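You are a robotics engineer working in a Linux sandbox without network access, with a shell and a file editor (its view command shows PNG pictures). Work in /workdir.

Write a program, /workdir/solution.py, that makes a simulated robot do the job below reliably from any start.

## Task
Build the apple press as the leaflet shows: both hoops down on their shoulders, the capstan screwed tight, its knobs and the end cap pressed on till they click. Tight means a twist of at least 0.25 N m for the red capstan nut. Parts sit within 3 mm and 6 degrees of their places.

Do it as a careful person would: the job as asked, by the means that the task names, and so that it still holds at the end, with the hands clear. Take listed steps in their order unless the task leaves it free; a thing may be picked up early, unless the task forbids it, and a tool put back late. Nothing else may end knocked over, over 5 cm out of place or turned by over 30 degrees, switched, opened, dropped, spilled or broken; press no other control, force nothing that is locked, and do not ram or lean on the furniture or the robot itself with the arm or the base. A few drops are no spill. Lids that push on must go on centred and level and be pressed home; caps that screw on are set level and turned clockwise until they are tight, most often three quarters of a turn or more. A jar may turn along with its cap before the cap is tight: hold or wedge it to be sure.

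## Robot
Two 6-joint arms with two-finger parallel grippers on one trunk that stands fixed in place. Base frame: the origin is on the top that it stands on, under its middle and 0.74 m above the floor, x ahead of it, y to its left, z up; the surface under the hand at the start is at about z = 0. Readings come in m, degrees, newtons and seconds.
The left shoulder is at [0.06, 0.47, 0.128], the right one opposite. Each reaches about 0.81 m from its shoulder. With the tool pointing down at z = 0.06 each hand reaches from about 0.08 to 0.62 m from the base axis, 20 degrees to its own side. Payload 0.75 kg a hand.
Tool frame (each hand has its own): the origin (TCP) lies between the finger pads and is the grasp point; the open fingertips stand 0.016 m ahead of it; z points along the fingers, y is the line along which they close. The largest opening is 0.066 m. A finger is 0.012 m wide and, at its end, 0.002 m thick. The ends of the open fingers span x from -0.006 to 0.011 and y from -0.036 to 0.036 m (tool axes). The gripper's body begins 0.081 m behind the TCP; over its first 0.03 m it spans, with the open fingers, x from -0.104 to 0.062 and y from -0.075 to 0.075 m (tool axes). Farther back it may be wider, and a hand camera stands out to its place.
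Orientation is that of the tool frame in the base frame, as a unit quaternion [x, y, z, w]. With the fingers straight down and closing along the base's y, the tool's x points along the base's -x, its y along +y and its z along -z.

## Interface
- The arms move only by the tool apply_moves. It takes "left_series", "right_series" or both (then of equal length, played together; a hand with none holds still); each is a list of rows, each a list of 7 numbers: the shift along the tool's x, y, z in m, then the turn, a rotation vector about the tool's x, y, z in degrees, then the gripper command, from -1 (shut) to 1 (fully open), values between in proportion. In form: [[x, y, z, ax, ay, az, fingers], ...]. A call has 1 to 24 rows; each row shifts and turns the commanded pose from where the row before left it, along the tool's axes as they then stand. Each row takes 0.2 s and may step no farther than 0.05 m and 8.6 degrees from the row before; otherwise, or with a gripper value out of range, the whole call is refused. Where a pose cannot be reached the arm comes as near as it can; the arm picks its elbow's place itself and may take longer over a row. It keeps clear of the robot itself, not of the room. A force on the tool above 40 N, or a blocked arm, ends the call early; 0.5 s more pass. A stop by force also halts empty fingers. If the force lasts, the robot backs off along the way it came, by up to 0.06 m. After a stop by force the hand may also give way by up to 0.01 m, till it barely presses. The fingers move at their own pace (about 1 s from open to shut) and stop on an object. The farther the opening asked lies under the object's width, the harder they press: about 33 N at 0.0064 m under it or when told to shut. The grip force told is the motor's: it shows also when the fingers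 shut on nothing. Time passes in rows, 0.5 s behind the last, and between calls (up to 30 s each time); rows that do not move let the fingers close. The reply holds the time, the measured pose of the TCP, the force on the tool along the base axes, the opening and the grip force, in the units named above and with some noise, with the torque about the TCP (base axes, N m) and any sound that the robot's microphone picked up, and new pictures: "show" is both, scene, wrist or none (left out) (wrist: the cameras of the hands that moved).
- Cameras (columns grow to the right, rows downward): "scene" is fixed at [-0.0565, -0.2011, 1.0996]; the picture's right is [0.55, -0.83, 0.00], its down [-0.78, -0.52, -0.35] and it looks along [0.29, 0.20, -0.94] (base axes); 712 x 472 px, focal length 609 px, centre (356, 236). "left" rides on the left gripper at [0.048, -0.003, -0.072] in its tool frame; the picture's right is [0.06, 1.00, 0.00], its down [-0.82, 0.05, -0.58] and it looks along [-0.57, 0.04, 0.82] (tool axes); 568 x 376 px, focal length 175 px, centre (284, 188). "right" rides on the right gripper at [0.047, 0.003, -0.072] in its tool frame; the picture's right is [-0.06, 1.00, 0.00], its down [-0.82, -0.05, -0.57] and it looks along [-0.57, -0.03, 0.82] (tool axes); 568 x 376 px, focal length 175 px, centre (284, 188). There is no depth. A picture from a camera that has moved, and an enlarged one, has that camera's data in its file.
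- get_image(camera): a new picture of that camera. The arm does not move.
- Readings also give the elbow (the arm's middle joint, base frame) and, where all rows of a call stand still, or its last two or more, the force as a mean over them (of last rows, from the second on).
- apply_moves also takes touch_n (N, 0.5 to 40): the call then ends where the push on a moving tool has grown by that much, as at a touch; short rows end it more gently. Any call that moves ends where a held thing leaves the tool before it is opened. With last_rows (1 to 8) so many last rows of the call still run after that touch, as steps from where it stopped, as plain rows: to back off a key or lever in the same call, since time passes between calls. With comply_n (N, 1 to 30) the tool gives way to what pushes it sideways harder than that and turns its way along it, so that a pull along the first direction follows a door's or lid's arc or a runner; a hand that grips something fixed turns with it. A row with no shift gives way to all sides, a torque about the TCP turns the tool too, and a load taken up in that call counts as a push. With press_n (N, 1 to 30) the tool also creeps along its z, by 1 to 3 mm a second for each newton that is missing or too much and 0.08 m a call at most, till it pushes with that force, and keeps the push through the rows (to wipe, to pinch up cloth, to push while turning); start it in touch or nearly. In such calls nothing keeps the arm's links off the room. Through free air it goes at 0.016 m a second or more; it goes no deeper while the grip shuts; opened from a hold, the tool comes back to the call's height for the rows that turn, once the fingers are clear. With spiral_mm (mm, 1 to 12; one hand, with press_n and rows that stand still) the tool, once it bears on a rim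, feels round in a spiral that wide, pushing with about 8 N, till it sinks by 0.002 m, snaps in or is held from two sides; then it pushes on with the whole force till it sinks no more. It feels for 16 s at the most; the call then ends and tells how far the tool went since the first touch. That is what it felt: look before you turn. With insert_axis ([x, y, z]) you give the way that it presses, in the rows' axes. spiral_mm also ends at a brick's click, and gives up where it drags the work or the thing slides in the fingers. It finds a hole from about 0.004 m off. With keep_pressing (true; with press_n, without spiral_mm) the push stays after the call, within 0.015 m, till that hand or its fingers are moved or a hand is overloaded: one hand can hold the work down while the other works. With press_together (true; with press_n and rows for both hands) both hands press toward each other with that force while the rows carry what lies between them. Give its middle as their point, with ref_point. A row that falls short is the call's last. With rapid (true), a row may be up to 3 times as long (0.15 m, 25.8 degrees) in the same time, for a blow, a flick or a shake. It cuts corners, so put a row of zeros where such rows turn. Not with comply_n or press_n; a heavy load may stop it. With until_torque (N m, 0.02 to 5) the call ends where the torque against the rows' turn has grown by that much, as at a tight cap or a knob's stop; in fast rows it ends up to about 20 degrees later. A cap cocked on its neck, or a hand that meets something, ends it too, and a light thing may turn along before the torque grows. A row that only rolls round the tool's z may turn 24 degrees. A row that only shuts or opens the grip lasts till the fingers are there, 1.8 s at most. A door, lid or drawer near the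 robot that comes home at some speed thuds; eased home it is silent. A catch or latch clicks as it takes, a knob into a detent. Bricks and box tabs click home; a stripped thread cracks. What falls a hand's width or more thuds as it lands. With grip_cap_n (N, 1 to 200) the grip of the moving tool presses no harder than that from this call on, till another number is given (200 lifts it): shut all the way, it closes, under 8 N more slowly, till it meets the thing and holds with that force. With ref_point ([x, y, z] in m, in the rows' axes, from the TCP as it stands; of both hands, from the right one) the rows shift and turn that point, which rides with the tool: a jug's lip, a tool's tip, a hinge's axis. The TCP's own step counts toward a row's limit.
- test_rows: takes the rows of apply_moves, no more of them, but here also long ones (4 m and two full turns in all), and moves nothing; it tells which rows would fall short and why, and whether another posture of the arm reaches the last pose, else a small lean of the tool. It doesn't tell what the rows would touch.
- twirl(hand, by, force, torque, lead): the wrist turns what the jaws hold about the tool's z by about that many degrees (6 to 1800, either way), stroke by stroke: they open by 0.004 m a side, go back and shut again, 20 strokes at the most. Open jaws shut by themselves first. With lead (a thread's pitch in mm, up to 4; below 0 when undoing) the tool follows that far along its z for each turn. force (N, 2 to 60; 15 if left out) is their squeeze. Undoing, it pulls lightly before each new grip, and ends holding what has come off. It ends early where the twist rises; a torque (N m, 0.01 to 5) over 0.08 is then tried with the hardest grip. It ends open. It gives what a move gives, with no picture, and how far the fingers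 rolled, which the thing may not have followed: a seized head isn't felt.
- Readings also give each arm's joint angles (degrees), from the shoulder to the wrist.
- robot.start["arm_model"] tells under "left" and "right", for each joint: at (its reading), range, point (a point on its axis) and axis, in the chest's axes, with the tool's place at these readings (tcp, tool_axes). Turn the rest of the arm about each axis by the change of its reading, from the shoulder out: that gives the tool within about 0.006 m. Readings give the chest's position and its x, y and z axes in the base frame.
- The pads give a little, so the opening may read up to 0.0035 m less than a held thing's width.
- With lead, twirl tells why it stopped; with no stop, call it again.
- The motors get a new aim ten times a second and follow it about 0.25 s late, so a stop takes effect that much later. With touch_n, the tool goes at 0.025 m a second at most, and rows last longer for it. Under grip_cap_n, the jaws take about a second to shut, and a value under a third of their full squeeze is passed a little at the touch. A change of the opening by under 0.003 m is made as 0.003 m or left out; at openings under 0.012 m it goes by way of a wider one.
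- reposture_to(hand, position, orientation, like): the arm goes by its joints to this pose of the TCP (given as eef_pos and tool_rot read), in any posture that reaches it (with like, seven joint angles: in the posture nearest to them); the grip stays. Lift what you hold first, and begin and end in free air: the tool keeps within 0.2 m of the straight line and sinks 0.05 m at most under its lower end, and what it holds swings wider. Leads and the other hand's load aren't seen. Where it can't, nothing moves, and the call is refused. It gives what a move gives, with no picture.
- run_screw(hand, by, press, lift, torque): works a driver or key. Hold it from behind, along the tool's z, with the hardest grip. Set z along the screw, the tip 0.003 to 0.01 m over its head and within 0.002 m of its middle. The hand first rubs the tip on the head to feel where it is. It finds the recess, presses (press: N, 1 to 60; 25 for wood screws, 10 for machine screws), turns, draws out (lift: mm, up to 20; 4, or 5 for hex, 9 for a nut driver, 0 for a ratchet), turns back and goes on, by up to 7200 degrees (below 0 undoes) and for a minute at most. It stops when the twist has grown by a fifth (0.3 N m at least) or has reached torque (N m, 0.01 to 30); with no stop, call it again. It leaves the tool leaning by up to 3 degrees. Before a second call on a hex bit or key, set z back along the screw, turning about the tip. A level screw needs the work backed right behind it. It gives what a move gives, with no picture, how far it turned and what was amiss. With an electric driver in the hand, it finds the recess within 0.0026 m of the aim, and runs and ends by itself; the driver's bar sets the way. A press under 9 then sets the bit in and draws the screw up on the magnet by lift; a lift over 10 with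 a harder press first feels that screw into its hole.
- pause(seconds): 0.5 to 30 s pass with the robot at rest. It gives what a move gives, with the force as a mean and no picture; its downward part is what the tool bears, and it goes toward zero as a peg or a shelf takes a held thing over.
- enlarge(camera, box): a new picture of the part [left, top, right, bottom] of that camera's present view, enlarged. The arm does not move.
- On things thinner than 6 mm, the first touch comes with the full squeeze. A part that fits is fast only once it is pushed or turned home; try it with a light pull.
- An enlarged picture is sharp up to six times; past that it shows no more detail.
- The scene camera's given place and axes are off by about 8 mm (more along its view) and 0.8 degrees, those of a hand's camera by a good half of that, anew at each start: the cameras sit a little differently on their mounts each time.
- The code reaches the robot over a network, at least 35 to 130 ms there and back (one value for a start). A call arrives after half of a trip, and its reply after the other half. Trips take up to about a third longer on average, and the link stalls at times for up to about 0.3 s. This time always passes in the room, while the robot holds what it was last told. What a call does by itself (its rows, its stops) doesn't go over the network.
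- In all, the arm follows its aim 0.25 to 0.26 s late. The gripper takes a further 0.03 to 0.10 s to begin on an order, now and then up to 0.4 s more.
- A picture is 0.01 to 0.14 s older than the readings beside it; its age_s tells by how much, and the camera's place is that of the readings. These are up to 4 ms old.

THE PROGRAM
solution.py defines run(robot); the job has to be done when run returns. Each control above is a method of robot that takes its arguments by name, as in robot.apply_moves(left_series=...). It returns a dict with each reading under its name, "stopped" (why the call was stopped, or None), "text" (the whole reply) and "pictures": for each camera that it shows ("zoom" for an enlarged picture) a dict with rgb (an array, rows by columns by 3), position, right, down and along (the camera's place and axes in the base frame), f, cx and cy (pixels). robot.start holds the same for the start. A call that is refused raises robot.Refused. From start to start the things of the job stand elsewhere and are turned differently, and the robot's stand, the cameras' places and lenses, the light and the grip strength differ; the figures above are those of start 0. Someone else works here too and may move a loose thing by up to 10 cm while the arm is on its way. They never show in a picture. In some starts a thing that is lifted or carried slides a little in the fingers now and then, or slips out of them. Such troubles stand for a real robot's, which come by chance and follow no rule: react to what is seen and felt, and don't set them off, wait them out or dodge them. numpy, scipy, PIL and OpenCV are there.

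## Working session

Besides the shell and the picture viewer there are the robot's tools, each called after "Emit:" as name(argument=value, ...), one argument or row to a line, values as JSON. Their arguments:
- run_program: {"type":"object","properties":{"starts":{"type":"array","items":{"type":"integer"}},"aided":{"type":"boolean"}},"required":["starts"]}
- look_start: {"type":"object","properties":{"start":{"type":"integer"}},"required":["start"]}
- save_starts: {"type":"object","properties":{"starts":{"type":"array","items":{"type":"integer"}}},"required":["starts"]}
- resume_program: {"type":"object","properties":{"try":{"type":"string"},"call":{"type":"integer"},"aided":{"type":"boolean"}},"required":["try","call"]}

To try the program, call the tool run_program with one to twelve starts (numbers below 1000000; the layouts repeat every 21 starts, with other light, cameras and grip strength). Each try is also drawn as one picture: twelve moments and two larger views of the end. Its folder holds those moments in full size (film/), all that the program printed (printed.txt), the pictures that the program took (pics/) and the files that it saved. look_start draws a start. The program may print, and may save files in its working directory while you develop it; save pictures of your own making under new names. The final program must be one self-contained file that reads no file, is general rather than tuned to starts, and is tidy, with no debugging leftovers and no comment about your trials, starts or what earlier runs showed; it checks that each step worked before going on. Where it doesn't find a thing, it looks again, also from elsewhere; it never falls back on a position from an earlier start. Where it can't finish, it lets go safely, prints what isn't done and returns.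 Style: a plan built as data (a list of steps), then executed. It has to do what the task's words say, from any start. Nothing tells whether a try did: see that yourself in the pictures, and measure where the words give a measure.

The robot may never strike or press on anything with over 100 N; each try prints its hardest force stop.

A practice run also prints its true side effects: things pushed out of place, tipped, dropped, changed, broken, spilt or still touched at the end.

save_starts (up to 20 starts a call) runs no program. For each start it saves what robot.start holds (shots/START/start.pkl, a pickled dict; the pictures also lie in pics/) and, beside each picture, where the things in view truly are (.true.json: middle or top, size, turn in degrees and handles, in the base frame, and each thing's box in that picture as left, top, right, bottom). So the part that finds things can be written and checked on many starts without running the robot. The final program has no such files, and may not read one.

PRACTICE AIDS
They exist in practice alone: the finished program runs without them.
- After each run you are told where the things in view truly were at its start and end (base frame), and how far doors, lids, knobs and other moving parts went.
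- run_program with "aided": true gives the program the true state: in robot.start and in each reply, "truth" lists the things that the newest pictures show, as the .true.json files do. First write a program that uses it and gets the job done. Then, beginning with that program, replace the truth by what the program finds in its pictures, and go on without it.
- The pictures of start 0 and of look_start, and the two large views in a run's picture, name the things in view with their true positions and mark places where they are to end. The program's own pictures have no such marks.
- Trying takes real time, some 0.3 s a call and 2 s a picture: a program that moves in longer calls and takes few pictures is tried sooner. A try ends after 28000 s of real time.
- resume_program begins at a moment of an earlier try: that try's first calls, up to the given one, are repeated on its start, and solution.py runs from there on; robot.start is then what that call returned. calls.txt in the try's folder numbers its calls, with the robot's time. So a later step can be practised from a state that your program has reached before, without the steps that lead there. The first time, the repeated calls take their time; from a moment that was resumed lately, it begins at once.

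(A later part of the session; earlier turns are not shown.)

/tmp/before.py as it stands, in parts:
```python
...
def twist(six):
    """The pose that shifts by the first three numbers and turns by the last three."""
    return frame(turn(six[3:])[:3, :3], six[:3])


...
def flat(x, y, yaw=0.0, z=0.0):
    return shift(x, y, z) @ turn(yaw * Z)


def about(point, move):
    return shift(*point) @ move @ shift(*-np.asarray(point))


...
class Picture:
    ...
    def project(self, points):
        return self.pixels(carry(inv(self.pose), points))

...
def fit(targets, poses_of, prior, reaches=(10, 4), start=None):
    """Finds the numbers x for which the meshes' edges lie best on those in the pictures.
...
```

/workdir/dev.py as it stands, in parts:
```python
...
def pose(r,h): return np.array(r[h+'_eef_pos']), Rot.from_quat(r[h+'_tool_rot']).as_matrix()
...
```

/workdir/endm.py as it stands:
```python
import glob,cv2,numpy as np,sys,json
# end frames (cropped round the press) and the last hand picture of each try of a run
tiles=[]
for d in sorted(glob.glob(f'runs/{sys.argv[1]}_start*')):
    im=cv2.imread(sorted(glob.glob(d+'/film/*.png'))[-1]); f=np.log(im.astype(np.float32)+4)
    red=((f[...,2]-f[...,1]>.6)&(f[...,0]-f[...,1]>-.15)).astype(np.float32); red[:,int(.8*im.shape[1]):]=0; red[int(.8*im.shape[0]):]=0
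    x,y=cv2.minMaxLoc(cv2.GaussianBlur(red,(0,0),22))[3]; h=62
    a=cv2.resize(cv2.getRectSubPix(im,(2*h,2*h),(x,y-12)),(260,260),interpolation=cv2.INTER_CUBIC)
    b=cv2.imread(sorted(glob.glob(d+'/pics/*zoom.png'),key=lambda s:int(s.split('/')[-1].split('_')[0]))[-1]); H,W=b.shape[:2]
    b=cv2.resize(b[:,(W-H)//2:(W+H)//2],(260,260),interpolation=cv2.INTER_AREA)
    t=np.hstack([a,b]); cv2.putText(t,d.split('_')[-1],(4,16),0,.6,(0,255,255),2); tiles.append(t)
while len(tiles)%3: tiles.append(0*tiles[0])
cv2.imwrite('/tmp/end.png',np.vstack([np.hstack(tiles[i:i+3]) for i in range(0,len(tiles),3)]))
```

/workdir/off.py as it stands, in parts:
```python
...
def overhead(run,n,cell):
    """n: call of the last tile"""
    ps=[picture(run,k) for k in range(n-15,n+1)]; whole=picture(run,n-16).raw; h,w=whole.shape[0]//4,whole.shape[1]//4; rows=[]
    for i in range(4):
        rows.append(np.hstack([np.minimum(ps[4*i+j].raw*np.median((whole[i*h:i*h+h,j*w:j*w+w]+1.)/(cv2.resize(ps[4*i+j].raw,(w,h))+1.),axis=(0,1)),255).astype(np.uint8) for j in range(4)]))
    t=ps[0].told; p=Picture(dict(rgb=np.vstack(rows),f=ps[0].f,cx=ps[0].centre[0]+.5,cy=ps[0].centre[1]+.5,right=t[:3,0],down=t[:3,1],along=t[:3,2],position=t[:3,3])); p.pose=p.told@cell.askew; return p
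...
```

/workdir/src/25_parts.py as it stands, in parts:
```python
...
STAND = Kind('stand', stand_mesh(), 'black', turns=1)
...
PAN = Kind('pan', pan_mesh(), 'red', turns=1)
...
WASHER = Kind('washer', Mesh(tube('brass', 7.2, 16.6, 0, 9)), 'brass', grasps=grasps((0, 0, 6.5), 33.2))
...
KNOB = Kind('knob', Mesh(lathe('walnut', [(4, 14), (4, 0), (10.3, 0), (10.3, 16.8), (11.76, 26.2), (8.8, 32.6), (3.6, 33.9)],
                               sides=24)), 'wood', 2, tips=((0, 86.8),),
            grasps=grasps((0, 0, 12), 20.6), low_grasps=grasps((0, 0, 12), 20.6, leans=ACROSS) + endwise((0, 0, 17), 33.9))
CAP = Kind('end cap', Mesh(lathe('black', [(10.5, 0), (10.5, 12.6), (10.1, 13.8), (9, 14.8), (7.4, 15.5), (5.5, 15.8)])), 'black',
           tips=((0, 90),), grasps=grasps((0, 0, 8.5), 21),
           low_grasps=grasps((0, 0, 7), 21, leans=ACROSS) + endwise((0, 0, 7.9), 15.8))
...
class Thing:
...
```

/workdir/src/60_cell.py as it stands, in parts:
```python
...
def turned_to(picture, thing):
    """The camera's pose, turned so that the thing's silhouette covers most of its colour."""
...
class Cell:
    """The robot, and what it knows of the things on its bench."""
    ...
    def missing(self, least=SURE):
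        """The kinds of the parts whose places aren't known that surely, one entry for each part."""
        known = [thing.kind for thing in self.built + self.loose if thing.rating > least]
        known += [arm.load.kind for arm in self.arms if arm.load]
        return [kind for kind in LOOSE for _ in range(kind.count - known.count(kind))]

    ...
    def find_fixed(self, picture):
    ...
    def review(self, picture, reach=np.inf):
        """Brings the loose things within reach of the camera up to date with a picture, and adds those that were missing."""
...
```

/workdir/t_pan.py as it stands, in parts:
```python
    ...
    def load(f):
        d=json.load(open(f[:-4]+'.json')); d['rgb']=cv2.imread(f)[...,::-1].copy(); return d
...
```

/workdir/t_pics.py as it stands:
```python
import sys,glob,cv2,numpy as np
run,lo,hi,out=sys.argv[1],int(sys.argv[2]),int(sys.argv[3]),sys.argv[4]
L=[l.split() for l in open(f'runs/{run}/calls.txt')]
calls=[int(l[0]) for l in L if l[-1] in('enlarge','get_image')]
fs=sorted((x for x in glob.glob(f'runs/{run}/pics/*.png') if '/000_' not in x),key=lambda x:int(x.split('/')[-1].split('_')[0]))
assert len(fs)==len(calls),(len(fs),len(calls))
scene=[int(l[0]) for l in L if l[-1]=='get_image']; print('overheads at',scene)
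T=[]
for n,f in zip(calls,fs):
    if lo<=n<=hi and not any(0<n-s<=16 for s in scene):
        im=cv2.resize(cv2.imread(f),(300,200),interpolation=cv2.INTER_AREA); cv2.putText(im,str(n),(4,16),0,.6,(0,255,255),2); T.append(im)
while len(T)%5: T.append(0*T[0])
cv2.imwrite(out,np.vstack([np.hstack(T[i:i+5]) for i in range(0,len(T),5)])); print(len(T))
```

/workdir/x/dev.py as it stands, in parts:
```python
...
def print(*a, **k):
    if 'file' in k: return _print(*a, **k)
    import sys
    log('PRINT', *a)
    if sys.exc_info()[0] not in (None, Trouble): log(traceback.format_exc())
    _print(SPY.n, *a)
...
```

Emit:
run_program(
  starts=[96,106,107,108,109,110,111,112,113,114,115,116],
)

```text
start 96: the program ran to its end; ended at 1434 s after 793 calls; force stops 0; side effects: none; picture: runs/061_start96/film.png
truly, at the start (base frame, m): red press pan middle [0.326, -0.038, 0.086], turned -89.0 degrees; oak stave middle [0.377, 0.16, 0.049], turned 147.0 degrees; oak stave middle [0.202, 0.324, 0.049], turned -86.0 degrees; oak stave middle [0.157, 0.137, 0.049], turned -92.0 degrees; oak stave middle [0.094, 0.146, 0.049], turned 93.0 degrees; oak stave middle [0.443, 0.195, 0.049], turned 115.0 degrees; oak stave middle [0.511, -0.007, 0.049], turned 132.0 degrees; oak stave middle [0.134, 0.281, 0.049], turned -100.0 degrees; oak stave middle [0.074, -0.048, 0.049], turned -115.0 degrees; steel drain plate middle [0.218, -0.238, 0.009], turned -76.0 degrees; black hoop middle [0.257, -0.455, 0.009], turned -103.0 degrees; silver hoop middle [0.402, 0.298, 0.007], turned -83.0 degrees; wooden press plate middle [0.348, -0.224, 0.014], turned 80.0 degrees; round beech block middle [0.483, -0.11, 0.014], turned 63.0 degrees; round beech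 block middle [0.48, 0.12, 0.014], turned 30.0 degrees; brass thrust washer middle [0.495, -0.217, 0.005], turned 175.0 degrees
truly, at the end (base frame, m): red press pan middle [0.326, -0.038, 0.086], turned -89.0 degrees; oak stave middle [0.375, 0.002, 0.075], turned -44.0 degrees; oak stave middle [0.392, -0.037, 0.075], turned -89.0 degrees; oak stave middle [0.337, -0.093, 0.075], turned -179.0 degrees; oak stave middle [0.297, 0.001, 0.075], turned 46.0 degrees; oak stave middle [0.298, -0.078, 0.075], turned 136.0 degrees; oak stave middle [0.281, -0.039, 0.075], turned 91.0 degrees; oak stave middle [0.336, 0.017, 0.075], turned 0.0 degrees; oak stave middle [0.376, -0.077, 0.075], turned -135.0 degrees; steel drain plate middle [0.336, -0.038, 0.035], turned -12.0 degrees; black hoop middle [0.337, -0.038, 0.067], turned -104.0 degrees; silver hoop middle [0.336, -0.037, 0.107], turned -156.0 degrees; wooden press plate middle [0.337, -0.039, 0.058], turned 140.0 degrees; round beech block middle [0.337, -0.038, 0.086], turned 104.0 degrees; round beech block middle [0.336, -0.039, 0.114], turned 6.0 degrees; brass thrust washer middle [0.336, -0.038, 0.132], turned -148.0 degrees
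The press is built.

start 106: the program ran to its end; ended at 1517 s after 838 calls; force stops 0; side effects: none; picture: runs/061_start106/film.png
truly, at the start (base frame, m): red press pan middle [0.345, -0.04, 0.086], turned -90.0 degrees; oak stave middle [0.548, 0.325, 0.049], turned -148.0 degrees; oak stave middle [0.364, 0.126, 0.049], turned -125.0 degrees; oak stave middle [0.121, 0.12, 0.049], turned 62.0 degrees; oak stave middle [0.45, -0.113, 0.016], turned 159.0 degrees; oak stave middle [0.354, 0.409, 0.049], turned -1.0 degrees; oak stave middle [0.261, 0.237, 0.057], turned -122.0 degrees; oak stave middle [0.158, -0.114, 0.049], turned -174.0 degrees; oak stave middle [0.125, 0.266, 0.049], turned 2.0 degrees; steel drain plate middle [0.147, -0.208, 0.009], turned 159.0 degrees; black hoop middle [0.292, -0.431, 0.009], turned -42.0 degrees; silver hoop middle [0.407, 0.243, 0.007], turned -97.0 degrees; wooden press plate middle [0.401, -0.207, 0.014], turned -87.0 degrees; round beech block middle [0.051, 0.132, 0.014], turned -35.0 degrees; round beech block middle [0.522, -0.004, 0.014], turned -178.0 degrees; brass thrust washer middle [0.51, -0.078, 0.005], turned -17.0 degrees
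truly, at the end (base frame, m): red press pan middle [0.345, -0.04, 0.086], turned -90.0 degrees; oak stave middle [0.3, -0.04, 0.075], turned 90.0 degrees; oak stave middle [0.394, -0.079, 0.075], turned -135.0 degrees; oak stave middle [0.316, -0.001, 0.075], turned 45.0 degrees; oak stave middle [0.394, -0.001, 0.075], turned -45.0 degrees; oak stave middle [0.355, 0.015, 0.075], turned 0.0 degrees; oak stave middle [0.411, -0.04, 0.075], turned -90.0 degrees; oak stave middle [0.355, -0.095, 0.075], turned 180.0 degrees; oak stave middle [0.316, -0.079, 0.075], turned 135.0 degrees; steel drain plate middle [0.355, -0.04, 0.035], turned 85.0 degrees; black hoop middle [0.355, -0.041, 0.067], turned -45.0 degrees; silver hoop middle [0.356, -0.039, 0.107], turned -67.0 degrees; wooden press plate middle [0.355, -0.04, 0.058], turned -117.0 degrees; round beech block middle [0.354, -0.04, 0.086], turned -125.0 degrees; round beech block middle [0.355, -0.04, 0.114], turned -161.0 degrees; brass thrust washer middle [0.355, -0.04, 0.132], turned -19.0 degrees
The press is built.

start 107: the program ran to its end; ended at 1532 s after 844 calls; force stops 0; side effects: none; picture: runs/061_start107/film.png
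truly, at the start (base frame, m): red press pan middle [0.345, 0.06, 0.086], turned -90.0 degrees; oak stave middle [0.341, 0.466, 0.049], turned -133.0 degrees; oak stave middle [0.423, 0.41, 0.049], turned 31.0 degrees; oak stave middle [0.522, 0.177, 0.049], turned -155.0 degrees; oak stave middle [0.191, 0.078, 0.049], turned -27.0 degrees; oak stave middle [0.061, 0.222, 0.049], turned 118.0 degrees; oak stave middle [0.09, 0.0, 0.049], turned 117.0 degrees; oak stave middle [0.357, 0.342, 0.049], turned -180.0 degrees; steel drain plate middle [0.217, -0.116, 0.009], turned -72.0 degrees; black hoop middle [0.307, -0.354, 0.009], turned -143.0 degrees; silver hoop middle [0.46, 0.279, 0.007], turned 83.0 degrees; wooden press plate middle [0.375, -0.191, 0.014], turned 109.0 degrees; round beech block middle [0.141, 0.177, 0.014], turned 33.0 degrees; round beech block middle [0.517, 0.002, 0.014], turned -174.0 degrees; brass thrust washer middle [0.333, -0.074, 0.005], turned -32.0 degrees; red capstan nut middle [0.491, -0.287, 0.016], turned 73.0 degrees
truly, at the end (base frame, m): red press pan middle [0.345, 0.06, 0.086], turned -90.0 degrees; oak stave middle [0.394, 0.099, 0.075], turned -45.0 degrees; oak stave middle [0.411, 0.06, 0.075], turned -90.0 degrees; oak stave middle [0.316, 0.021, 0.075], turned 135.0 degrees; oak stave middle [0.394, 0.02, 0.075], turned -135.0 degrees; oak stave middle [0.355, 0.004, 0.075], turned 179.0 degrees; oak stave middle [0.355, 0.115, 0.075], turned 0.0 degrees; oak stave middle [0.316, 0.099, 0.075], turned 45.0 degrees; oak stave middle [0.3, 0.06, 0.075], turned 90.0 degrees; steel drain plate middle [0.355, 0.059, 0.035], turned -80.0 degrees; black hoop middle [0.356, 0.061, 0.067], turned -157.0 degrees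; silver hoop middle [0.355, 0.059, 0.107], turned 83.0 degrees; wooden press plate middle [0.355, 0.06, 0.058], turned -153.0 degrees; round beech block middle [0.355, 0.06, 0.086], turned 60.0 degrees; round beech block middle [0.355, 0.06, 0.114], turned 174.0 degrees; brass thrust washer middle [0.355, 0.059, 0.132], turned -68.0 degrees
The press is built.

start 108: the program ran to its end; ended at 1652 s after 914 calls; force stops 0; side effects: none; picture: runs/061_start108/film.png
truly, at the start (base frame, m): red press pan middle [0.353, 0.02, 0.086], turned -87.0 degrees; oak stave middle [0.449, 0.16, 0.049], turned -39.0 degrees; oak stave middle [0.206, 0.086, 0.049], turned 49.0 degrees; oak stave middle [0.134, 0.113, 0.049], turned -152.0 degrees; oak stave middle [0.141, -0.143, 0.049], turned -85.0 degrees; oak stave middle [0.498, 0.203, 0.049], turned 85.0 degrees; oak stave middle [0.46, 0.26, 0.049], turned -93.0 degrees; oak stave middle [0.069, 0.149, 0.049], turned 82.0 degrees; oak stave middle [0.404, 0.27, 0.049], turned -77.0 degrees; steel drain plate middle [0.113, -0.017, 0.009], turned 20.0 degrees; black hoop middle [0.213, -0.32, 0.009], turned 162.0 degrees; silver hoop middle [0.445, 0.399, 0.007], turned -40.0 degrees; wooden press plate middle [0.435, -0.139, 0.014], turned -85.0 degrees; round beech block middle [0.37, 0.165, 0.014], turned -81.0 degrees; round beech block middle [0.504, 0.043, 0.014], turned -82.0 degrees; brass thrust washer middle [0.142, -0.2, 0.005], turned 88.0 degrees
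truly, at the end (base frame, m): red press pan middle [0.353, 0.02, 0.086], turned -87.0 degrees; oak stave middle [0.401, 0.061, 0.075], turned -43.0 degrees; oak stave middle [0.308, 0.018, 0.075], turned 93.0 degrees; oak stave middle [0.403, -0.016, 0.075], turned -132.0 degrees; oak stave middle [0.366, -0.035, 0.075], turned -178.0 degrees; oak stave middle [0.326, -0.02, 0.075], turned 137.0 degrees; oak stave middle [0.418, 0.023, 0.075], turned -88.0 degrees; oak stave middle [0.322, 0.058, 0.075], turned 48.0 degrees; oak stave middle [0.361, 0.076, 0.075], turned 3.0 degrees; steel drain plate middle [0.362, 0.021, 0.035], turned 98.0 degrees; black hoop middle [0.364, 0.02, 0.067], turned 121.0 degrees; silver hoop middle [0.363, 0.02, 0.107], turned -156.0 degrees; wooden press plate middle [0.363, 0.02, 0.058], turned -97.0 degrees; round beech block middle [0.363, 0.021, 0.114], turned -63.0 degrees; round beech block middle [0.364, 0.021, 0.086], turned -94.0 degrees; brass thrust washer middle [0.364, 0.021, 0.132], turned 20.0 degrees
The press is built.

start 109: the program ran to its end; ended at 1628 s after 868 calls; force stops 0; side effects: none; picture: runs/061_start109/film.png
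truly, at the start (base frame, m): red press pan middle [0.345, 0.01, 0.086], turned -90.0 degrees; oak stave middle [0.022, 0.102, 0.049], turned -141.0 degrees; oak stave middle [0.435, 0.432, 0.049], turned 138.0 degrees; oak stave middle [0.15, -0.024, 0.049], turned 90.0 degrees; oak stave middle [0.206, 0.067, 0.049], turned 64.0 degrees; oak stave middle [0.114, 0.072, 0.049], turned 31.0 degrees; oak stave middle [0.435, 0.196, 0.049], turned -164.0 degrees; oak stave middle [0.219, 0.383, 0.049], turned 170.0 degrees; oak stave middle [0.109, 0.123, 0.049], turned -141.0 degrees; steel drain plate middle [0.435, -0.23, 0.009], turned -96.0 degrees; black hoop middle [0.164, -0.301, 0.009], turned 145.0 degrees; silver hoop middle [0.427, 0.301, 0.007], turned -92.0 degrees; wooden press plate middle [0.312, -0.159, 0.014], turned 3.0 degrees; round beech block middle [0.343, 0.442, 0.014], turned 85.0 degrees; round beech block middle [0.493, -0.052, 0.014], turned -20.0 degrees; brass thrust washer middle [0.491, 0.201, 0.005], turned -7.0 degrees
truly, at the end (base frame, m): red press pan middle [0.344, 0.01, 0.086], turned -91.0 degrees; oak stave middle [0.355, 0.065, 0.075], turned -1.0 degrees; oak stave middle [0.394, 0.049, 0.075], turned -46.0 degrees; oak stave middle [0.3, 0.01, 0.075], turned 89.0 degrees; oak stave middle [0.316, 0.05, 0.075], turned 45.0 degrees; oak stave middle [0.41, 0.009, 0.075], turned -92.0 degrees; oak stave middle [0.353, -0.045, 0.075], turned 179.0 degrees; oak stave middle [0.315, -0.029, 0.075], turned 134.0 degrees; oak stave middle [0.393, -0.03, 0.075], turned -136.0 degrees; steel drain plate middle [0.354, 0.01, 0.035], turned -37.0 degrees; black hoop middle [0.355, 0.01, 0.067], turned -174.0 degrees; silver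 hoop middle [0.354, 0.01, 0.107], turned -135.0 degrees; wooden press plate middle [0.354, 0.01, 0.058], turned 63.0 degrees; round beech block middle [0.354, 0.01, 0.114], turned -5.0 degrees; round beech block middle [0.355, 0.01, 0.086], turned -34.0 degrees; brass thrust washer middle [0.354, 0.01, 0.132], turned -62.0 degrees
The press is built.

start 110: the program ran to its end; ended at 1530 s after 784 calls; force stops 0; side effects: none; picture: runs/061_start110/film.png
truly, at the start (base frame, m): red press pan middle [0.351, 0.061, 0.086], turned -91.0 degrees; oak stave middle [0.066, 0.17, 0.049], turned -60.0 degrees; oak stave middle [0.458, 0.472, 0.049], turned 52.0 degrees; oak stave middle [0.219, 0.27, 0.057], turned -90.0 degrees; oak stave middle [0.133, 0.265, 0.049], turned -114.0 degrees; oak stave middle [0.267, 0.495, 0.049], turned -50.0 degrees; oak stave middle [0.415, 0.22, 0.049], turned -7.0 degrees; oak stave middle [0.36, 0.201, 0.049], turned -160.0 degrees; oak stave middle [0.349, 0.485, 0.049], turned 44.0 degrees; steel drain plate middle [0.136, -0.069, 0.009], turned -33.0 degrees; black hoop middle [0.226, -0.354, 0.009], turned -92.0 degrees; silver hoop middle [0.428, 0.348, 0.007], turned -92.0 degrees; wooden press plate middle [0.27, -0.166, 0.014], turned 86.0 degrees; round beech block middle [0.032, 0.305, 0.014], turned 45.0 degrees; round beech block middle [0.495, 0.161, 0.014], turned -94.0 degrees; brass thrust washer middle [0.478, -0.119, 0.005], turned -126.0 degrees
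truly, at the end (base frame, m): red press pan middle [0.351, 0.061, 0.086], turned -91.0 degrees; oak stave middle [0.399, 0.022, 0.075], turned -136.0 degrees; oak stave middle [0.322, 0.023, 0.075], turned 134.0 degrees; oak stave middle [0.323, 0.101, 0.075], turned 45.0 degrees; oak stave middle [0.416, 0.061, 0.075], turned -91.0 degrees; oak stave middle [0.306, 0.062, 0.075], turned 88.0 degrees; oak stave middle [0.362, 0.116, 0.075], turned -1.0 degrees; oak stave middle [0.36, 0.006, 0.075], turned 179.0 degrees; oak stave middle [0.401, 0.1, 0.075], turned -46.0 degrees; steel drain plate middle [0.361, 0.061, 0.035], turned 27.0 degrees; black hoop middle [0.362, 0.061, 0.067], turned -30.0 degrees; silver hoop middle [0.36, 0.061, 0.107], turned -151.0 degrees; wooden press plate middle [0.361, 0.062, 0.058], turned 114.0 degrees; round beech block middle [0.362, 0.061, 0.114], turned 103.0 degrees; round beech block middle [0.361, 0.061, 0.086], turned -139.0 degrees; brass thrust washer middle [0.361, 0.061, 0.132], turned -66.0 degrees
The press is built.

start 111: the program ran to its end; ended at 1783 s after 1010 calls; force stops 0; side effects: none; picture: runs/061_start111/film.png
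truly, at the start (base frame, m): red press pan middle [0.245, -0.04, 0.086], turned -90.0 degrees; oak stave middle [-0.051, 0.302, 0.049], turned -18.0 degrees; oak stave middle [0.04, 0.267, 0.049], turned -88.0 degrees; oak stave middle [0.056, 0.176, 0.049], turned -70.0 degrees; oak stave middle [0.263, 0.12, 0.049], turned -153.0 degrees; oak stave middle [0.308, 0.174, 0.049], turned 66.0 degrees; oak stave middle [0.406, 0.058, 0.049], turned 126.0 degrees; oak stave middle [0.409, -0.113, 0.049], turned -97.0 degrees; steel drain plate middle [0.145, -0.208, 0.009], turned -86.0 degrees; black hoop middle [0.265, -0.355, 0.009], turned 67.0 degrees; silver hoop middle [0.44, 0.287, 0.007], turned 37.0 degrees; wooden press plate middle [0.3, -0.204, 0.014], turned -86.0 degrees; round beech block middle [0.212, 0.349, 0.014], turned 116.0 degrees; round beech block middle [0.338, 0.101, 0.014], turned 140.0 degrees; red capstan nut middle [0.423, -0.338, 0.016], turned 142.0 degrees; wooden handle knob middle [0.057, 0.1, 0.011], turned -42.0 degrees
truly, at the end (base frame, m): red press pan middle [0.245, -0.04, 0.086], turned -90.0 degrees; oak stave middle [0.216, -0.079, 0.075], turned 136.0 degrees; oak stave middle [0.255, -0.095, 0.075], turned 180.0 degrees; oak stave middle [0.294, -0.001, 0.075], turned -45.0 degrees; oak stave middle [0.2, -0.04, 0.075], turned 90.0 degrees; oak stave middle [0.311, -0.04, 0.075], turned -90.0 degrees; oak stave middle [0.216, -0.001, 0.075], turned 46.0 degrees; oak stave middle [0.294, -0.079, 0.075], turned -135.0 degrees; black hoop middle [0.255, -0.039, 0.067], turned 51.0 degrees; silver hoop middle [0.255, -0.039, 0.107], turned -23.0 degrees; wooden press plate middle [0.254, -0.04, 0.058], turned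 -90.0 degrees; round beech block middle [0.255, -0.039, 0.114], turned -152.0 degrees; round beech block middle [0.255, -0.04, 0.086], turned 77.0 degrees; brass thrust washer middle [0.255, -0.04, 0.132], turned 59.0 degrees; red capstan nut middle [0.255, -0.04, 0.153], turned -150.0 degrees; wooden handle knob middle [0.21, -0.066, 0.17], turned -157.0 degrees
silver hoop: the silver hoop slipped out of the fingers
silver hoop: the silver hoop slipped out of the fingers
upper block: the block slipped out of the fingers
end cap: no end cap was found that a hand can bring
end cap: no end cap was found that a hand can bring
end cap: no end cap was found that a hand can bring
end cap: no end cap was found that a hand can bring
end cap: no end cap was found that a hand can bring
end cap: no end cap was found that a hand can bring
end cap: no end cap was found that a hand can bring
gave up at the end cap
Not done: end cap.

start 112: the program ran to its end; ended at 1574 s after 848 calls; force stops 0; side effects: none; picture: runs/061_start112/film.png
truly, at the start (base frame, m): red press pan middle [0.357, -0.041, 0.086], turned -91.0 degrees; oak stave middle [0.158, 0.172, 0.049], turned -149.0 degrees; oak stave middle [0.114, 0.245, 0.049], turned 86.0 degrees; oak stave middle [0.137, -0.069, 0.049], turned 171.0 degrees; oak stave middle [0.069, 0.287, 0.049], turned 1.0 degrees; oak stave middle [0.424, 0.134, 0.049], turned -76.0 degrees; oak stave middle [0.007, 0.102, 0.049], turned 80.0 degrees; oak stave middle [0.17, 0.237, 0.049], turned 178.0 degrees; oak stave middle [0.213, -0.05, 0.049], turned -140.0 degrees; steel drain plate middle [0.123, 0.091, 0.009], turned -3.0 degrees; black hoop middle [0.271, -0.44, 0.009], turned 125.0 degrees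; silver hoop middle [0.525, 0.258, 0.007], turned -2.0 degrees; wooden press plate middle [0.347, -0.229, 0.014], turned -88.0 degrees; round beech block middle [0.356, 0.14, 0.014], turned -79.0 degrees; round beech block middle [0.505, 0.106, 0.014], turned 136.0 degrees; brass thrust washer middle [0.201, -0.244, 0.005], turned 128.0 degrees
truly, at the end (base frame, m): red press pan middle [0.357, -0.041, 0.086], turned -91.0 degrees; oak stave middle [0.369, 0.014, 0.075], turned -1.0 degrees; oak stave middle [0.329, -0.001, 0.075], turned 44.0 degrees; oak stave middle [0.406, -0.081, 0.075], turned -136.0 degrees; oak stave middle [0.408, -0.002, 0.075], turned -46.0 degrees; oak stave middle [0.423, -0.042, 0.075], turned -91.0 degrees; oak stave middle [0.312, -0.039, 0.075], turned 89.0 degrees; oak stave middle [0.328, -0.079, 0.075], turned 134.0 degrees; oak stave middle [0.366, -0.096, 0.075], turned 178.0 degrees; steel drain plate middle [0.367, -0.041, 0.035], turned -6.0 degrees; black hoop middle [0.368, -0.041, 0.067], turned 141.0 degrees; silver hoop middle [0.368, -0.04, 0.107], turned 14.0 degrees; wooden press plate middle [0.368, -0.041, 0.058], turned -120.0 degrees; round beech block middle [0.368, -0.042, 0.114], turned -123.0 degrees; round beech block middle [0.367, -0.041, 0.086], turned 153.0 degrees; brass thrust washer middle [0.367, -0.041, 0.132], turned 109.0 degrees
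The press is built.

start 113: the program ran to its end; ended at 1584 s after 891 calls; force stops 0; side effects: none; picture: runs/061_start113/film.png
truly, at the start (base frame, m): red press pan middle [0.354, -0.038, 0.086], turned -87.0 degrees; oak stave middle [0.093, 0.292, 0.049], turned 178.0 degrees; oak stave middle [0.504, 0.085, 0.049], turned -107.0 degrees; oak stave middle [0.128, 0.025, 0.049], turned 130.0 degrees; oak stave middle [0.161, 0.169, 0.049], turned 5.0 degrees; oak stave middle [0.042, 0.17, 0.049], turned -79.0 degrees; oak stave middle [0.522, -0.024, 0.049], turned 68.0 degrees; oak stave middle [0.291, 0.17, 0.057], turned -90.0 degrees; oak stave middle [0.083, 0.239, 0.049], turned 52.0 degrees; steel drain plate middle [0.477, -0.256, 0.009], turned 93.0 degrees; black hoop middle [0.352, -0.376, 0.009], turned -89.0 degrees; silver hoop middle [0.471, 0.3, 0.007], turned -96.0 degrees; wooden press plate middle [0.333, -0.244, 0.014], turned -81.0 degrees; round beech block middle [0.418, 0.109, 0.014], turned 100.0 degrees; round beech block middle [0.516, 0.185, 0.014], turned -94.0 degrees; brass thrust washer middle [0.183, -0.128, 0.005], turned -69.0 degrees
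truly, at the end (base frame, m): red press pan middle [0.354, -0.038, 0.086], turned -87.0 degrees; oak stave middle [0.327, -0.078, 0.075], turned 138.0 degrees; oak stave middle [0.419, -0.034, 0.075], turned -87.0 degrees; oak stave middle [0.405, -0.074, 0.075], turned -132.0 degrees; oak stave middle [0.401, 0.004, 0.075], turned -42.0 degrees; oak stave middle [0.367, -0.092, 0.075], turned -177.0 degrees; oak stave middle [0.323, 0.0, 0.075], turned 48.0 degrees; oak stave middle [0.361, 0.018, 0.075], turned 3.0 degrees; oak stave middle [0.308, -0.04, 0.075], turned 93.0 degrees; steel drain plate middle [0.363, -0.037, 0.035], turned 81.0 degrees; black hoop middle [0.364, -0.036, 0.067], turned -88.0 degrees; silver hoop middle [0.364, -0.036, 0.107], turned -80.0 degrees; wooden press plate middle [0.364, -0.037, 0.058], turned -96.0 degrees; round beech block middle [0.364, -0.037, 0.114], turned 56.0 degrees; round beech block middle [0.364, -0.037, 0.086], turned -71.0 degrees; brass thrust washer middle [0.364, -0.037, 0.132], turned -95.0 degrees
The press is built.

start 114: the program ran to its end; ended at 1523 s after 809 calls; force stops 0; side effects: none; picture: runs/061_start114/film.png
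truly, at the start (base frame, m): red press pan middle [0.346, 0.075, 0.086], turned -88.0 degrees; oak stave middle [0.098, 0.149, 0.049], turned -129.0 degrees; oak stave middle [0.194, -0.003, 0.049], turned -161.0 degrees; oak stave middle [0.057, 0.229, 0.049], turned 162.0 degrees; oak stave middle [0.156, 0.242, 0.049], turned 4.0 degrees; oak stave middle [0.152, 0.111, 0.049], turned 164.0 degrees; oak stave middle [0.441, 0.25, 0.049], turned 71.0 degrees; oak stave middle [0.37, 0.404, 0.049], turned 56.0 degrees; oak stave middle [0.213, 0.079, 0.049], turned 83.0 degrees; steel drain plate middle [0.174, -0.113, 0.009], turned -71.0 degrees; black hoop middle [0.151, -0.27, 0.009], turned 113.0 degrees; silver hoop middle [0.516, 0.451, 0.007], turned 127.0 degrees; wooden press plate middle [0.469, -0.276, 0.014], turned -59.0 degrees; round beech block middle [0.361, 0.232, 0.014], turned -100.0 degrees; round beech block middle [0.506, 0.245, 0.014], turned 57.0 degrees; brass thrust washer middle [0.42, -0.148, 0.005], turned 61.0 degrees
truly, at the end (base frame, m): red press pan middle [0.346, 0.075, 0.086], turned -88.0 degrees; oak stave middle [0.397, 0.038, 0.075], turned -133.0 degrees; oak stave middle [0.358, 0.02, 0.075], turned -178.0 degrees; oak stave middle [0.318, 0.035, 0.075], turned 137.0 degrees; oak stave middle [0.411, 0.077, 0.075], turned -88.0 degrees; oak stave middle [0.301, 0.074, 0.075], turned 92.0 degrees; oak stave middle [0.394, 0.116, 0.075], turned -43.0 degrees; oak stave middle [0.354, 0.131, 0.075], turned 2.0 degrees; oak stave middle [0.316, 0.114, 0.075], turned 46.0 degrees; steel drain plate middle [0.356, 0.075, 0.035], turned -88.0 degrees; black hoop middle [0.357, 0.076, 0.067], turned 174.0 degrees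; silver hoop middle [0.356, 0.075, 0.107], turned 69.0 degrees; wooden press plate middle [0.356, 0.076, 0.058], turned 26.0 degrees; round beech block middle [0.357, 0.075, 0.114], turned -146.0 degrees; round beech block middle [0.356, 0.076, 0.086], turned 13.0 degrees; brass thrust washer middle [0.356, 0.075, 0.132], turned 48.0 degrees
The press is built.

start 115: the program ran to its end; ended at 1548 s after 909 calls; force stops 0; side effects: none; picture: runs/061_start115/film.png
truly, at the start (base frame, m): red press pan middle [0.406, 0.067, 0.086], turned -99.0 degrees; oak stave middle [0.098, 0.321, 0.049], turned 61.0 degrees; oak stave middle [0.304, 0.477, 0.049], turned 88.0 degrees; oak stave middle [0.503, 0.401, 0.049], turned -22.0 degrees; oak stave middle [0.18, 0.148, 0.049], turned -51.0 degrees; oak stave middle [0.242, 0.423, 0.057], turned -79.0 degrees; oak stave middle [0.242, 0.023, 0.049], turned -130.0 degrees; oak stave middle [0.243, 0.17, 0.049], turned 97.0 degrees; oak stave middle [0.239, 0.102, 0.049], turned -60.0 degrees; steel drain plate middle [0.113, 0.005, 0.009], turned -74.0 degrees; black hoop middle [0.184, -0.304, 0.009], turned -147.0 degrees; silver hoop middle [0.388, 0.305, 0.007], turned -90.0 degrees; wooden press plate middle [0.459, -0.272, 0.014], turned 121.0 degrees; round beech block middle [0.398, -0.099, 0.014], turned -37.0 degrees; round beech block middle [0.505, 0.262, 0.014], turned -87.0 degrees; brass thrust washer middle [0.197, -0.041, 0.005], turned 178.0 degrees
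truly, at the end (base frame, m): red press pan middle [0.406, 0.067, 0.086], turned -100.0 degrees; oak stave middle [0.361, 0.074, 0.075], turned 81.0 degrees; oak stave middle [0.407, 0.01, 0.075], turned 171.0 degrees; oak stave middle [0.425, 0.12, 0.075], turned -9.0 degrees; oak stave middle [0.371, 0.033, 0.075], turned 126.0 degrees; oak stave middle [0.471, 0.056, 0.075], turned -99.0 degrees; oak stave middle [0.448, 0.02, 0.075], turned -145.0 degrees; oak stave middle [0.384, 0.11, 0.075], turned 36.0 degrees; oak stave middle [0.461, 0.097, 0.075], turned -55.0 degrees; steel drain plate middle [0.416, 0.066, 0.035], turned -9.0 degrees; black hoop middle [0.416, 0.066, 0.067], turned 140.0 degrees; silver hoop middle [0.416, 0.066, 0.107], turned -53.0 degrees; wooden press plate middle [0.416, 0.065, 0.058], turned 49.0 degrees; round beech block middle [0.416, 0.065, 0.114], turned -66.0 degrees; round beech block middle [0.415, 0.065, 0.086], turned -145.0 degrees; brass thrust washer middle [0.416, 0.065, 0.132], turned -155.0 degrees
The press is built.

start 116: the program ran to its end; ended at 1735 s after 934 calls; force stops 0; side effects: none; picture: runs/061_start116/film.png
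truly, at the start (base frame, m): red press pan middle [0.345, 0.01, 0.086], turned -90.0 degrees; oak stave middle [0.051, 0.348, 0.049], turned 52.0 degrees; oak stave middle [0.106, 0.013, 0.049], turned 108.0 degrees; oak stave middle [0.143, -0.094, 0.049], turned -8.0 degrees; oak stave middle [0.043, 0.14, 0.049], turned 101.0 degrees; oak stave middle [0.16, 0.206, 0.049], turned 160.0 degrees; oak stave middle [0.509, 0.069, 0.049], turned 52.0 degrees; oak stave middle [0.167, -0.029, 0.049], turned -116.0 degrees; steel drain plate middle [0.225, -0.164, 0.009], turned -82.0 degrees; black hoop middle [0.309, -0.311, 0.009], turned -76.0 degrees; silver hoop middle [0.488, 0.389, 0.007], turned -165.0 degrees; wooden press plate middle [0.344, -0.155, 0.014], turned -88.0 degrees; round beech block middle [0.402, 0.161, 0.014], turned 169.0 degrees; round beech block middle [0.45, -0.154, 0.014], turned 167.0 degrees; brass thrust washer middle [0.485, -0.023, 0.005], turned 115.0 degrees; red capstan nut middle [0.471, -0.26, 0.016], turned 41.0 degrees
truly, at the end (base frame, m): red press pan middle [0.345, 0.01, 0.086], turned -90.0 degrees; oak stave middle [0.394, 0.049, 0.075], turned -45.0 degrees; oak stave middle [0.3, 0.01, 0.075], turned 90.0 degrees; oak stave middle [0.355, -0.045, 0.075], turned 180.0 degrees; oak stave middle [0.316, 0.049, 0.075], turned 45.0 degrees; oak stave middle [0.41, 0.009, 0.075], turned -90.0 degrees; oak stave middle [0.316, -0.029, 0.075], turned 134.0 degrees; oak stave middle [0.355, 0.066, 0.075], turned 0.0 degrees; oak stave middle [0.394, -0.029, 0.075], turned -135.0 degrees; steel drain plate middle [0.355, 0.01, 0.035], turned -34.0 degrees; black hoop middle [0.356, 0.01, 0.067], turned -106.0 degrees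; silver hoop middle [0.354, 0.01, 0.107], turned 105.0 degrees; wooden press plate middle [0.355, 0.01, 0.058], turned -119.0 degrees; round beech block middle [0.356, 0.01, 0.114], turned -152.0 degrees; round beech block middle [0.354, 0.01, 0.086], turned -166.0 degrees; brass thrust washer middle [0.356, 0.01, 0.132], turned 84.0 degrees
The press is built.
```

```bash
cd /workdir; md5sum solution.py old/final_061.py; python3 endm.py 061 >/dev/null 2>&1; python3 t_pics.py 061_start111 0 1 /tmp/x.png 2>&1 | head -2; python3 - <<'E'
import json,glob
for s in (6,1014,1035,1056):
    f=(glob.glob(f'/workdir/shots/{s}/pics/*scene.true.json')+glob.glob(f'/workdir/shots/{s}/*scene.true.json'))
    if f:
        d=json.load(open(f[0])); d=d if isinstance(d,list) else d.get('things',d)
        print(s,[(t['name'],t['centre']) for t in d if 'cap' in t['name'] or 'knob' in t['name'] or 'washer' in t['name']])
E
ls runs/061_start111/film; sed -n '/^def fetch/,/^def [a-z_]*(.*):$/p' src/70_hands.py | head -70
```

```text
86ab8a55da9fd7ed2699dfaf79f9cab3  solution.py
86ab8a55da9fd7ed2699dfaf79f9cab3  old/final_061.py
overheads at [5, 81, 396, 427, 465, 586, 886, 909, 926, 943, 960, 977, 994]
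Traceback (most recent call last):
6 [('brass thrust washer', [0.1, -0.109, 0.005])]
1014 [('brass thrust washer', [0.1, -0.109, 0.005])]
1035 [('brass thrust washer', [0.1, -0.109, 0.005])]
1056 [('brass thrust washer', [0.1, -0.109, 0.005])]
00_0s.png
01_52s.png
02_148s.png
03_234s.png
04_368s.png
05_578s.png
06_831s.png
07_1010s.png
08_1247s.png
09_1538s.png
10_1747s.png
11_1783s.png
def fetch(cell, kind, seat):
    """Takes whichever part of this kind has the easiest way to the seat, anew if need be; gives the arm that holds it."""
    stops = 0
    for _ in range(8):
        journey, pick = plan_pick(cell, kind, seat)
        (arm, grasp), pick.thing.pose = pick.hold, pick.pose
        if take(cell, arm, pick.thing, grasp):
            cell.gauge(arm, cell.shoot(arm, load_points(arm), 12), (1.5, 4))
            journey.ways = Ways(cell.things())
            cost = journey.ways.put(arm, seat, kind, held(arm)).cost + grasp.penalty - RELAY * stops
            stop = journey.stop(arm, held(arm), cell.bench) if cost > RELAY + journey.direct.min() else Choice()
            if cost < stop.cost + RELAY:
                return arm
            if stop.seat is None:
                raise Trouble(f'the {kind.name} lies badly in the hand')
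            Placing(cell, arm, stop.seat).set_down()
            stops += 1
        else:
            arm.failures.append(arm.tool())
    raise Trouble(f'no hand got a good hold on the {kind.name}')


def put_aside(cell, arm):
```

View /workdir/runs/061_start111/film.png

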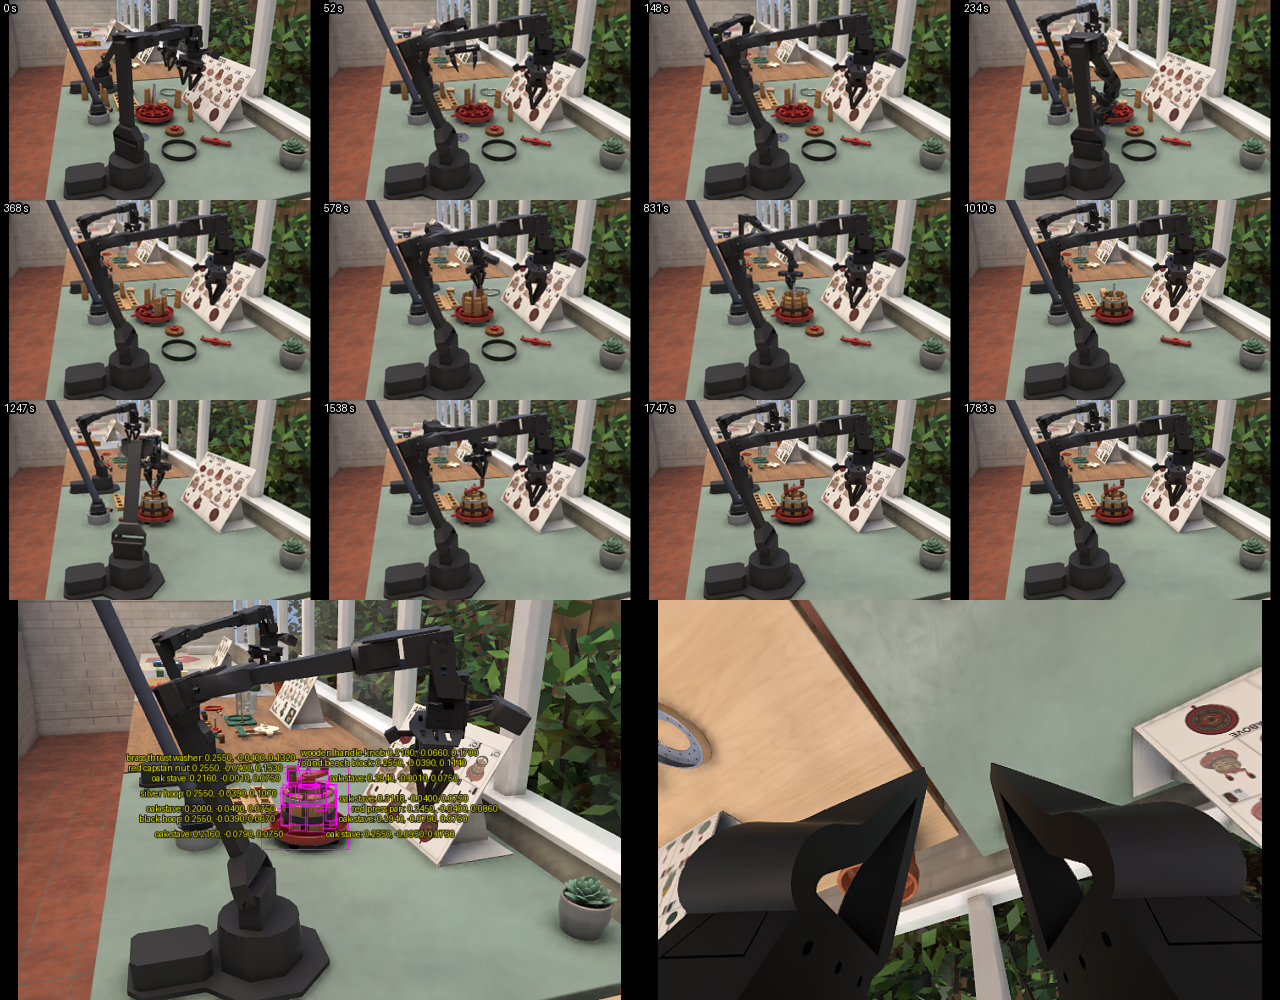

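View /tmp/end.png

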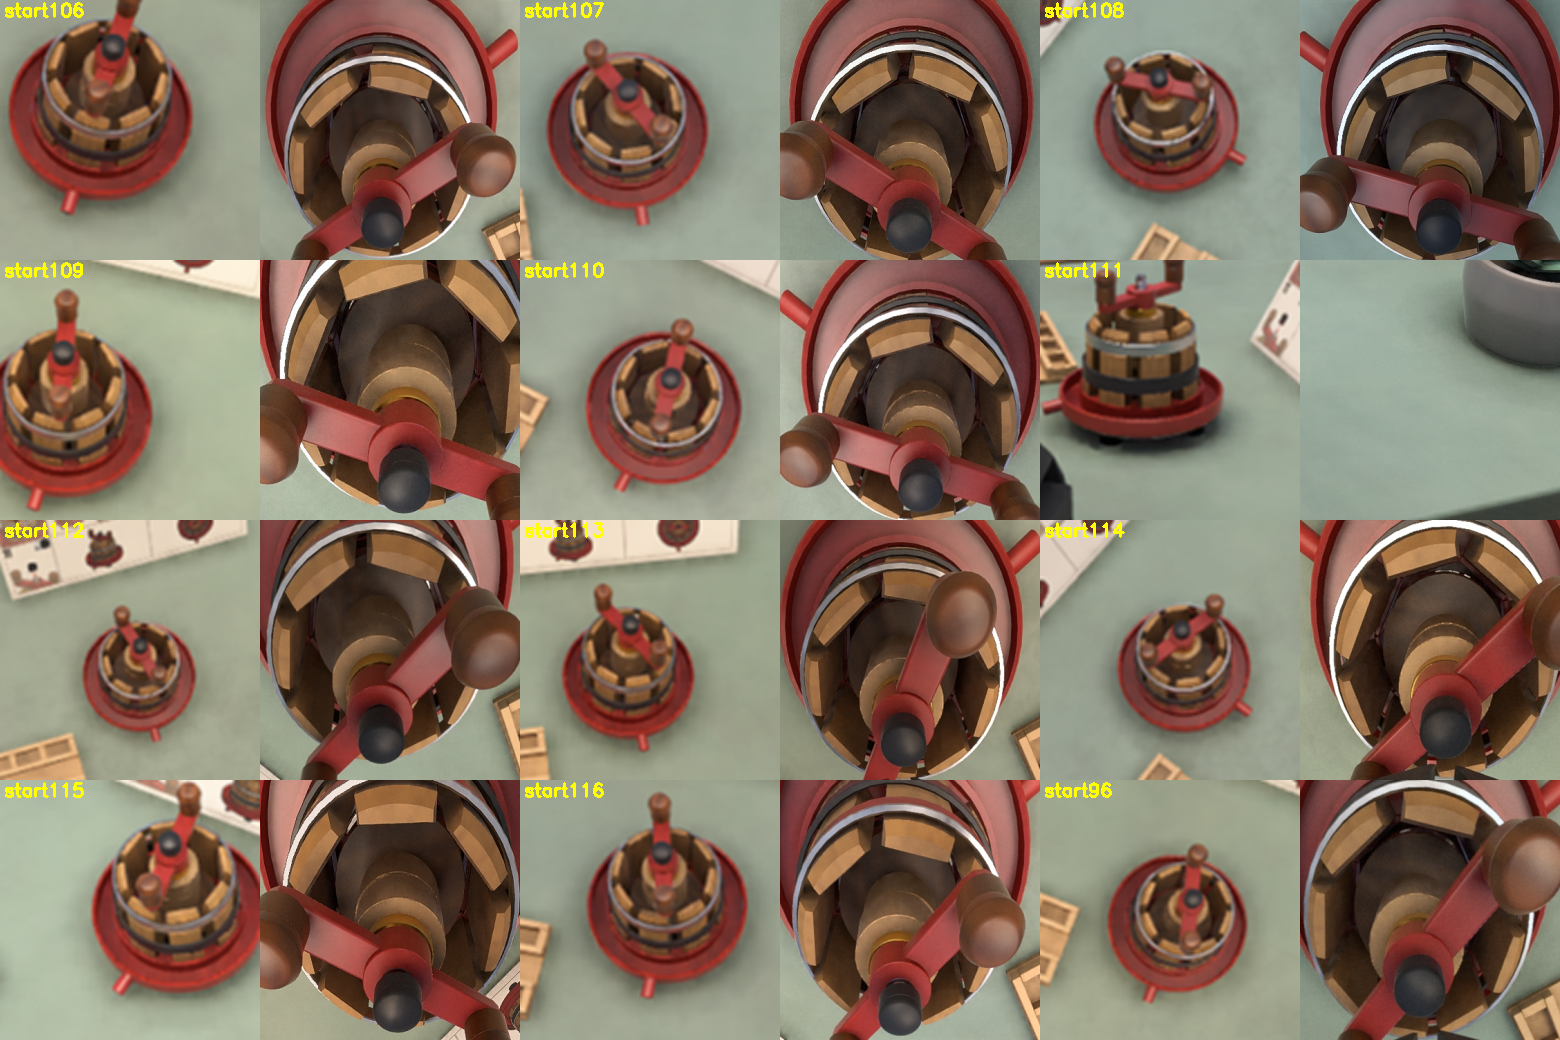

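```bash
cd /workdir && sed -n '/^def plan_pick/,/^def fetch/p' src/70_hands.py src/55_ways.py | head -50; sed -n '876,912p' runs/061_start111/calls.txt | awk '{printf "%s:%s ",$1,$4}'; echo; sed -n '78,112p' runs/061_start111/calls.txt | awk '{printf "%s:%s ",$1,$4}'; echo; cat > t_111.py <<'E'
from off import *
run='061_start111'
c=Cell.__new__(Cell); c.askew=np.eye(4); c.bench=Thing(STAND,np.eye(4)); c.fixed,c.built,c.loose,c.pan=[c.bench],[],[],None; c.arms=[]
p=overhead(run,81+16,c); p.doubt=0.01; c.find_fixed(p); print('pan',c.pan.rating,c.pan.middle)
c.pan.pose=flat(.255,-.04,0)
start=turned_to(p,c.pan)
f=fit([(p,PAN.mesh,[])],lambda x:[inv(about(c.pan.middle,twist(x))@start)@c.pan.pose],[.008]*3+[.014]*3,(16,8,4))
p.pose=about(c.pan.middle,twist(f.x))@start; c.askew=inv(p.told)@p.pose; p.doubt=1e-4; c.fixed=c.fixed[:1]; c.find_fixed(p); c.review(p)
print('camera',p.pose[:3,3]); print([(t.kind.name,round(float(t.rating),2),(t.middle*1000).round().tolist()) for t in c.loose if t.kind in (CAP,KNOB,WASHER)],[k.name for k in c.missing()])
q=overhead(run,994+16,c); ims=[]
for pic in (p,q):
    im=pic.rgb.copy()
    for t in c.loose:
        if t.kind is CAP: cv2.circle(im,tuple(pic.project(t.middle).astype(int)),40,(255,255,0),3)
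    m=pic.project(np.array([.15,-.08,0])).astype(int); ims.append(im[m[1]-400:m[1]+400,m[0]-480:m[0]+480,::-1])
cv2.imwrite('/tmp/c111.png',np.hstack(ims))
E
python3 t_111.py
```

```text
def plan_pick(cell, kind, seat):
    """The journey to the seat and its first grasp; standing parts come first, and a tight squeeze last."""
    if not any(thing.kind is kind for thing in cell.loose):
        cell.take_stock(cell.survey())
    parts = [thing for thing in cell.loose if thing.kind is kind]
    standing = [thing for thing in parts if thing.upright]
    for some, brush in ((standing, 0), (parts * (parts != standing), 0), (parts, 0.003), (parts, 0.007)):
        if some:
            journey = Journey(Ways(cell.things(), brush), cell.arms, some, seat)
            pick = journey.first_pick()
            if pick.cost < np.inf:
                return journey, pick
    raise Trouble(f'no {kind.name} was found that a hand can bring')


def fetch(cell, kind, seat):
876:reposture_to 877:apply_moves 878:apply_moves 879:enlarge 880:enlarge 881:enlarge 882:enlarge 883:reposture_to 884:apply_moves 885:apply_moves 886:get_image 887:enlarge 888:enlarge 889:enlarge 890:enlarge 891:enlarge 892:enlarge 893:enlarge 894:enlarge 895:enlarge 896:enlarge 897:enlarge 898:enlarge 899:enlarge 900:enlarge 901:enlarge 902:enlarge 903:reposture_to 904:apply_moves 905:enlarge 906:reposture_to 907:reposture_to 908:apply_moves 909:get_image 910:enlarge 911:enlarge 912:enlarge 
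78:enlarge 79:reposture_to 80:apply_moves 81:get_image 82:enlarge 83:enlarge 84:enlarge 85:enlarge 86:enlarge 87:enlarge 88:enlarge 89:enlarge 90:enlarge 91:enlarge 92:enlarge 93:enlarge 94:enlarge 95:enlarge 96:enlarge 97:enlarge 98:reposture_to 99:apply_moves 100:apply_moves 101:enlarge 102:reposture_to 103:apply_moves 104:apply_moves 105:reposture_to 106:apply_moves 107:enlarge 108:reposture_to 109:apply_moves 110:reposture_to 111:apply_moves 112:enlarge 
pan 0.6450921176997915 [ 0.22 -0.09  0.1 ]
camera [-0.06 -1.19  0.55]
[('end cap', 0.4, [666.0, -476.0, 11.0]), ('knob', 0.36, [306.0, 162.0, 17.0])] ['silver hoop', 'drain plate', 'washer', 'stave', 'stave', 'stave', 'stave', 'knob', 'knob', 'end cap']
```

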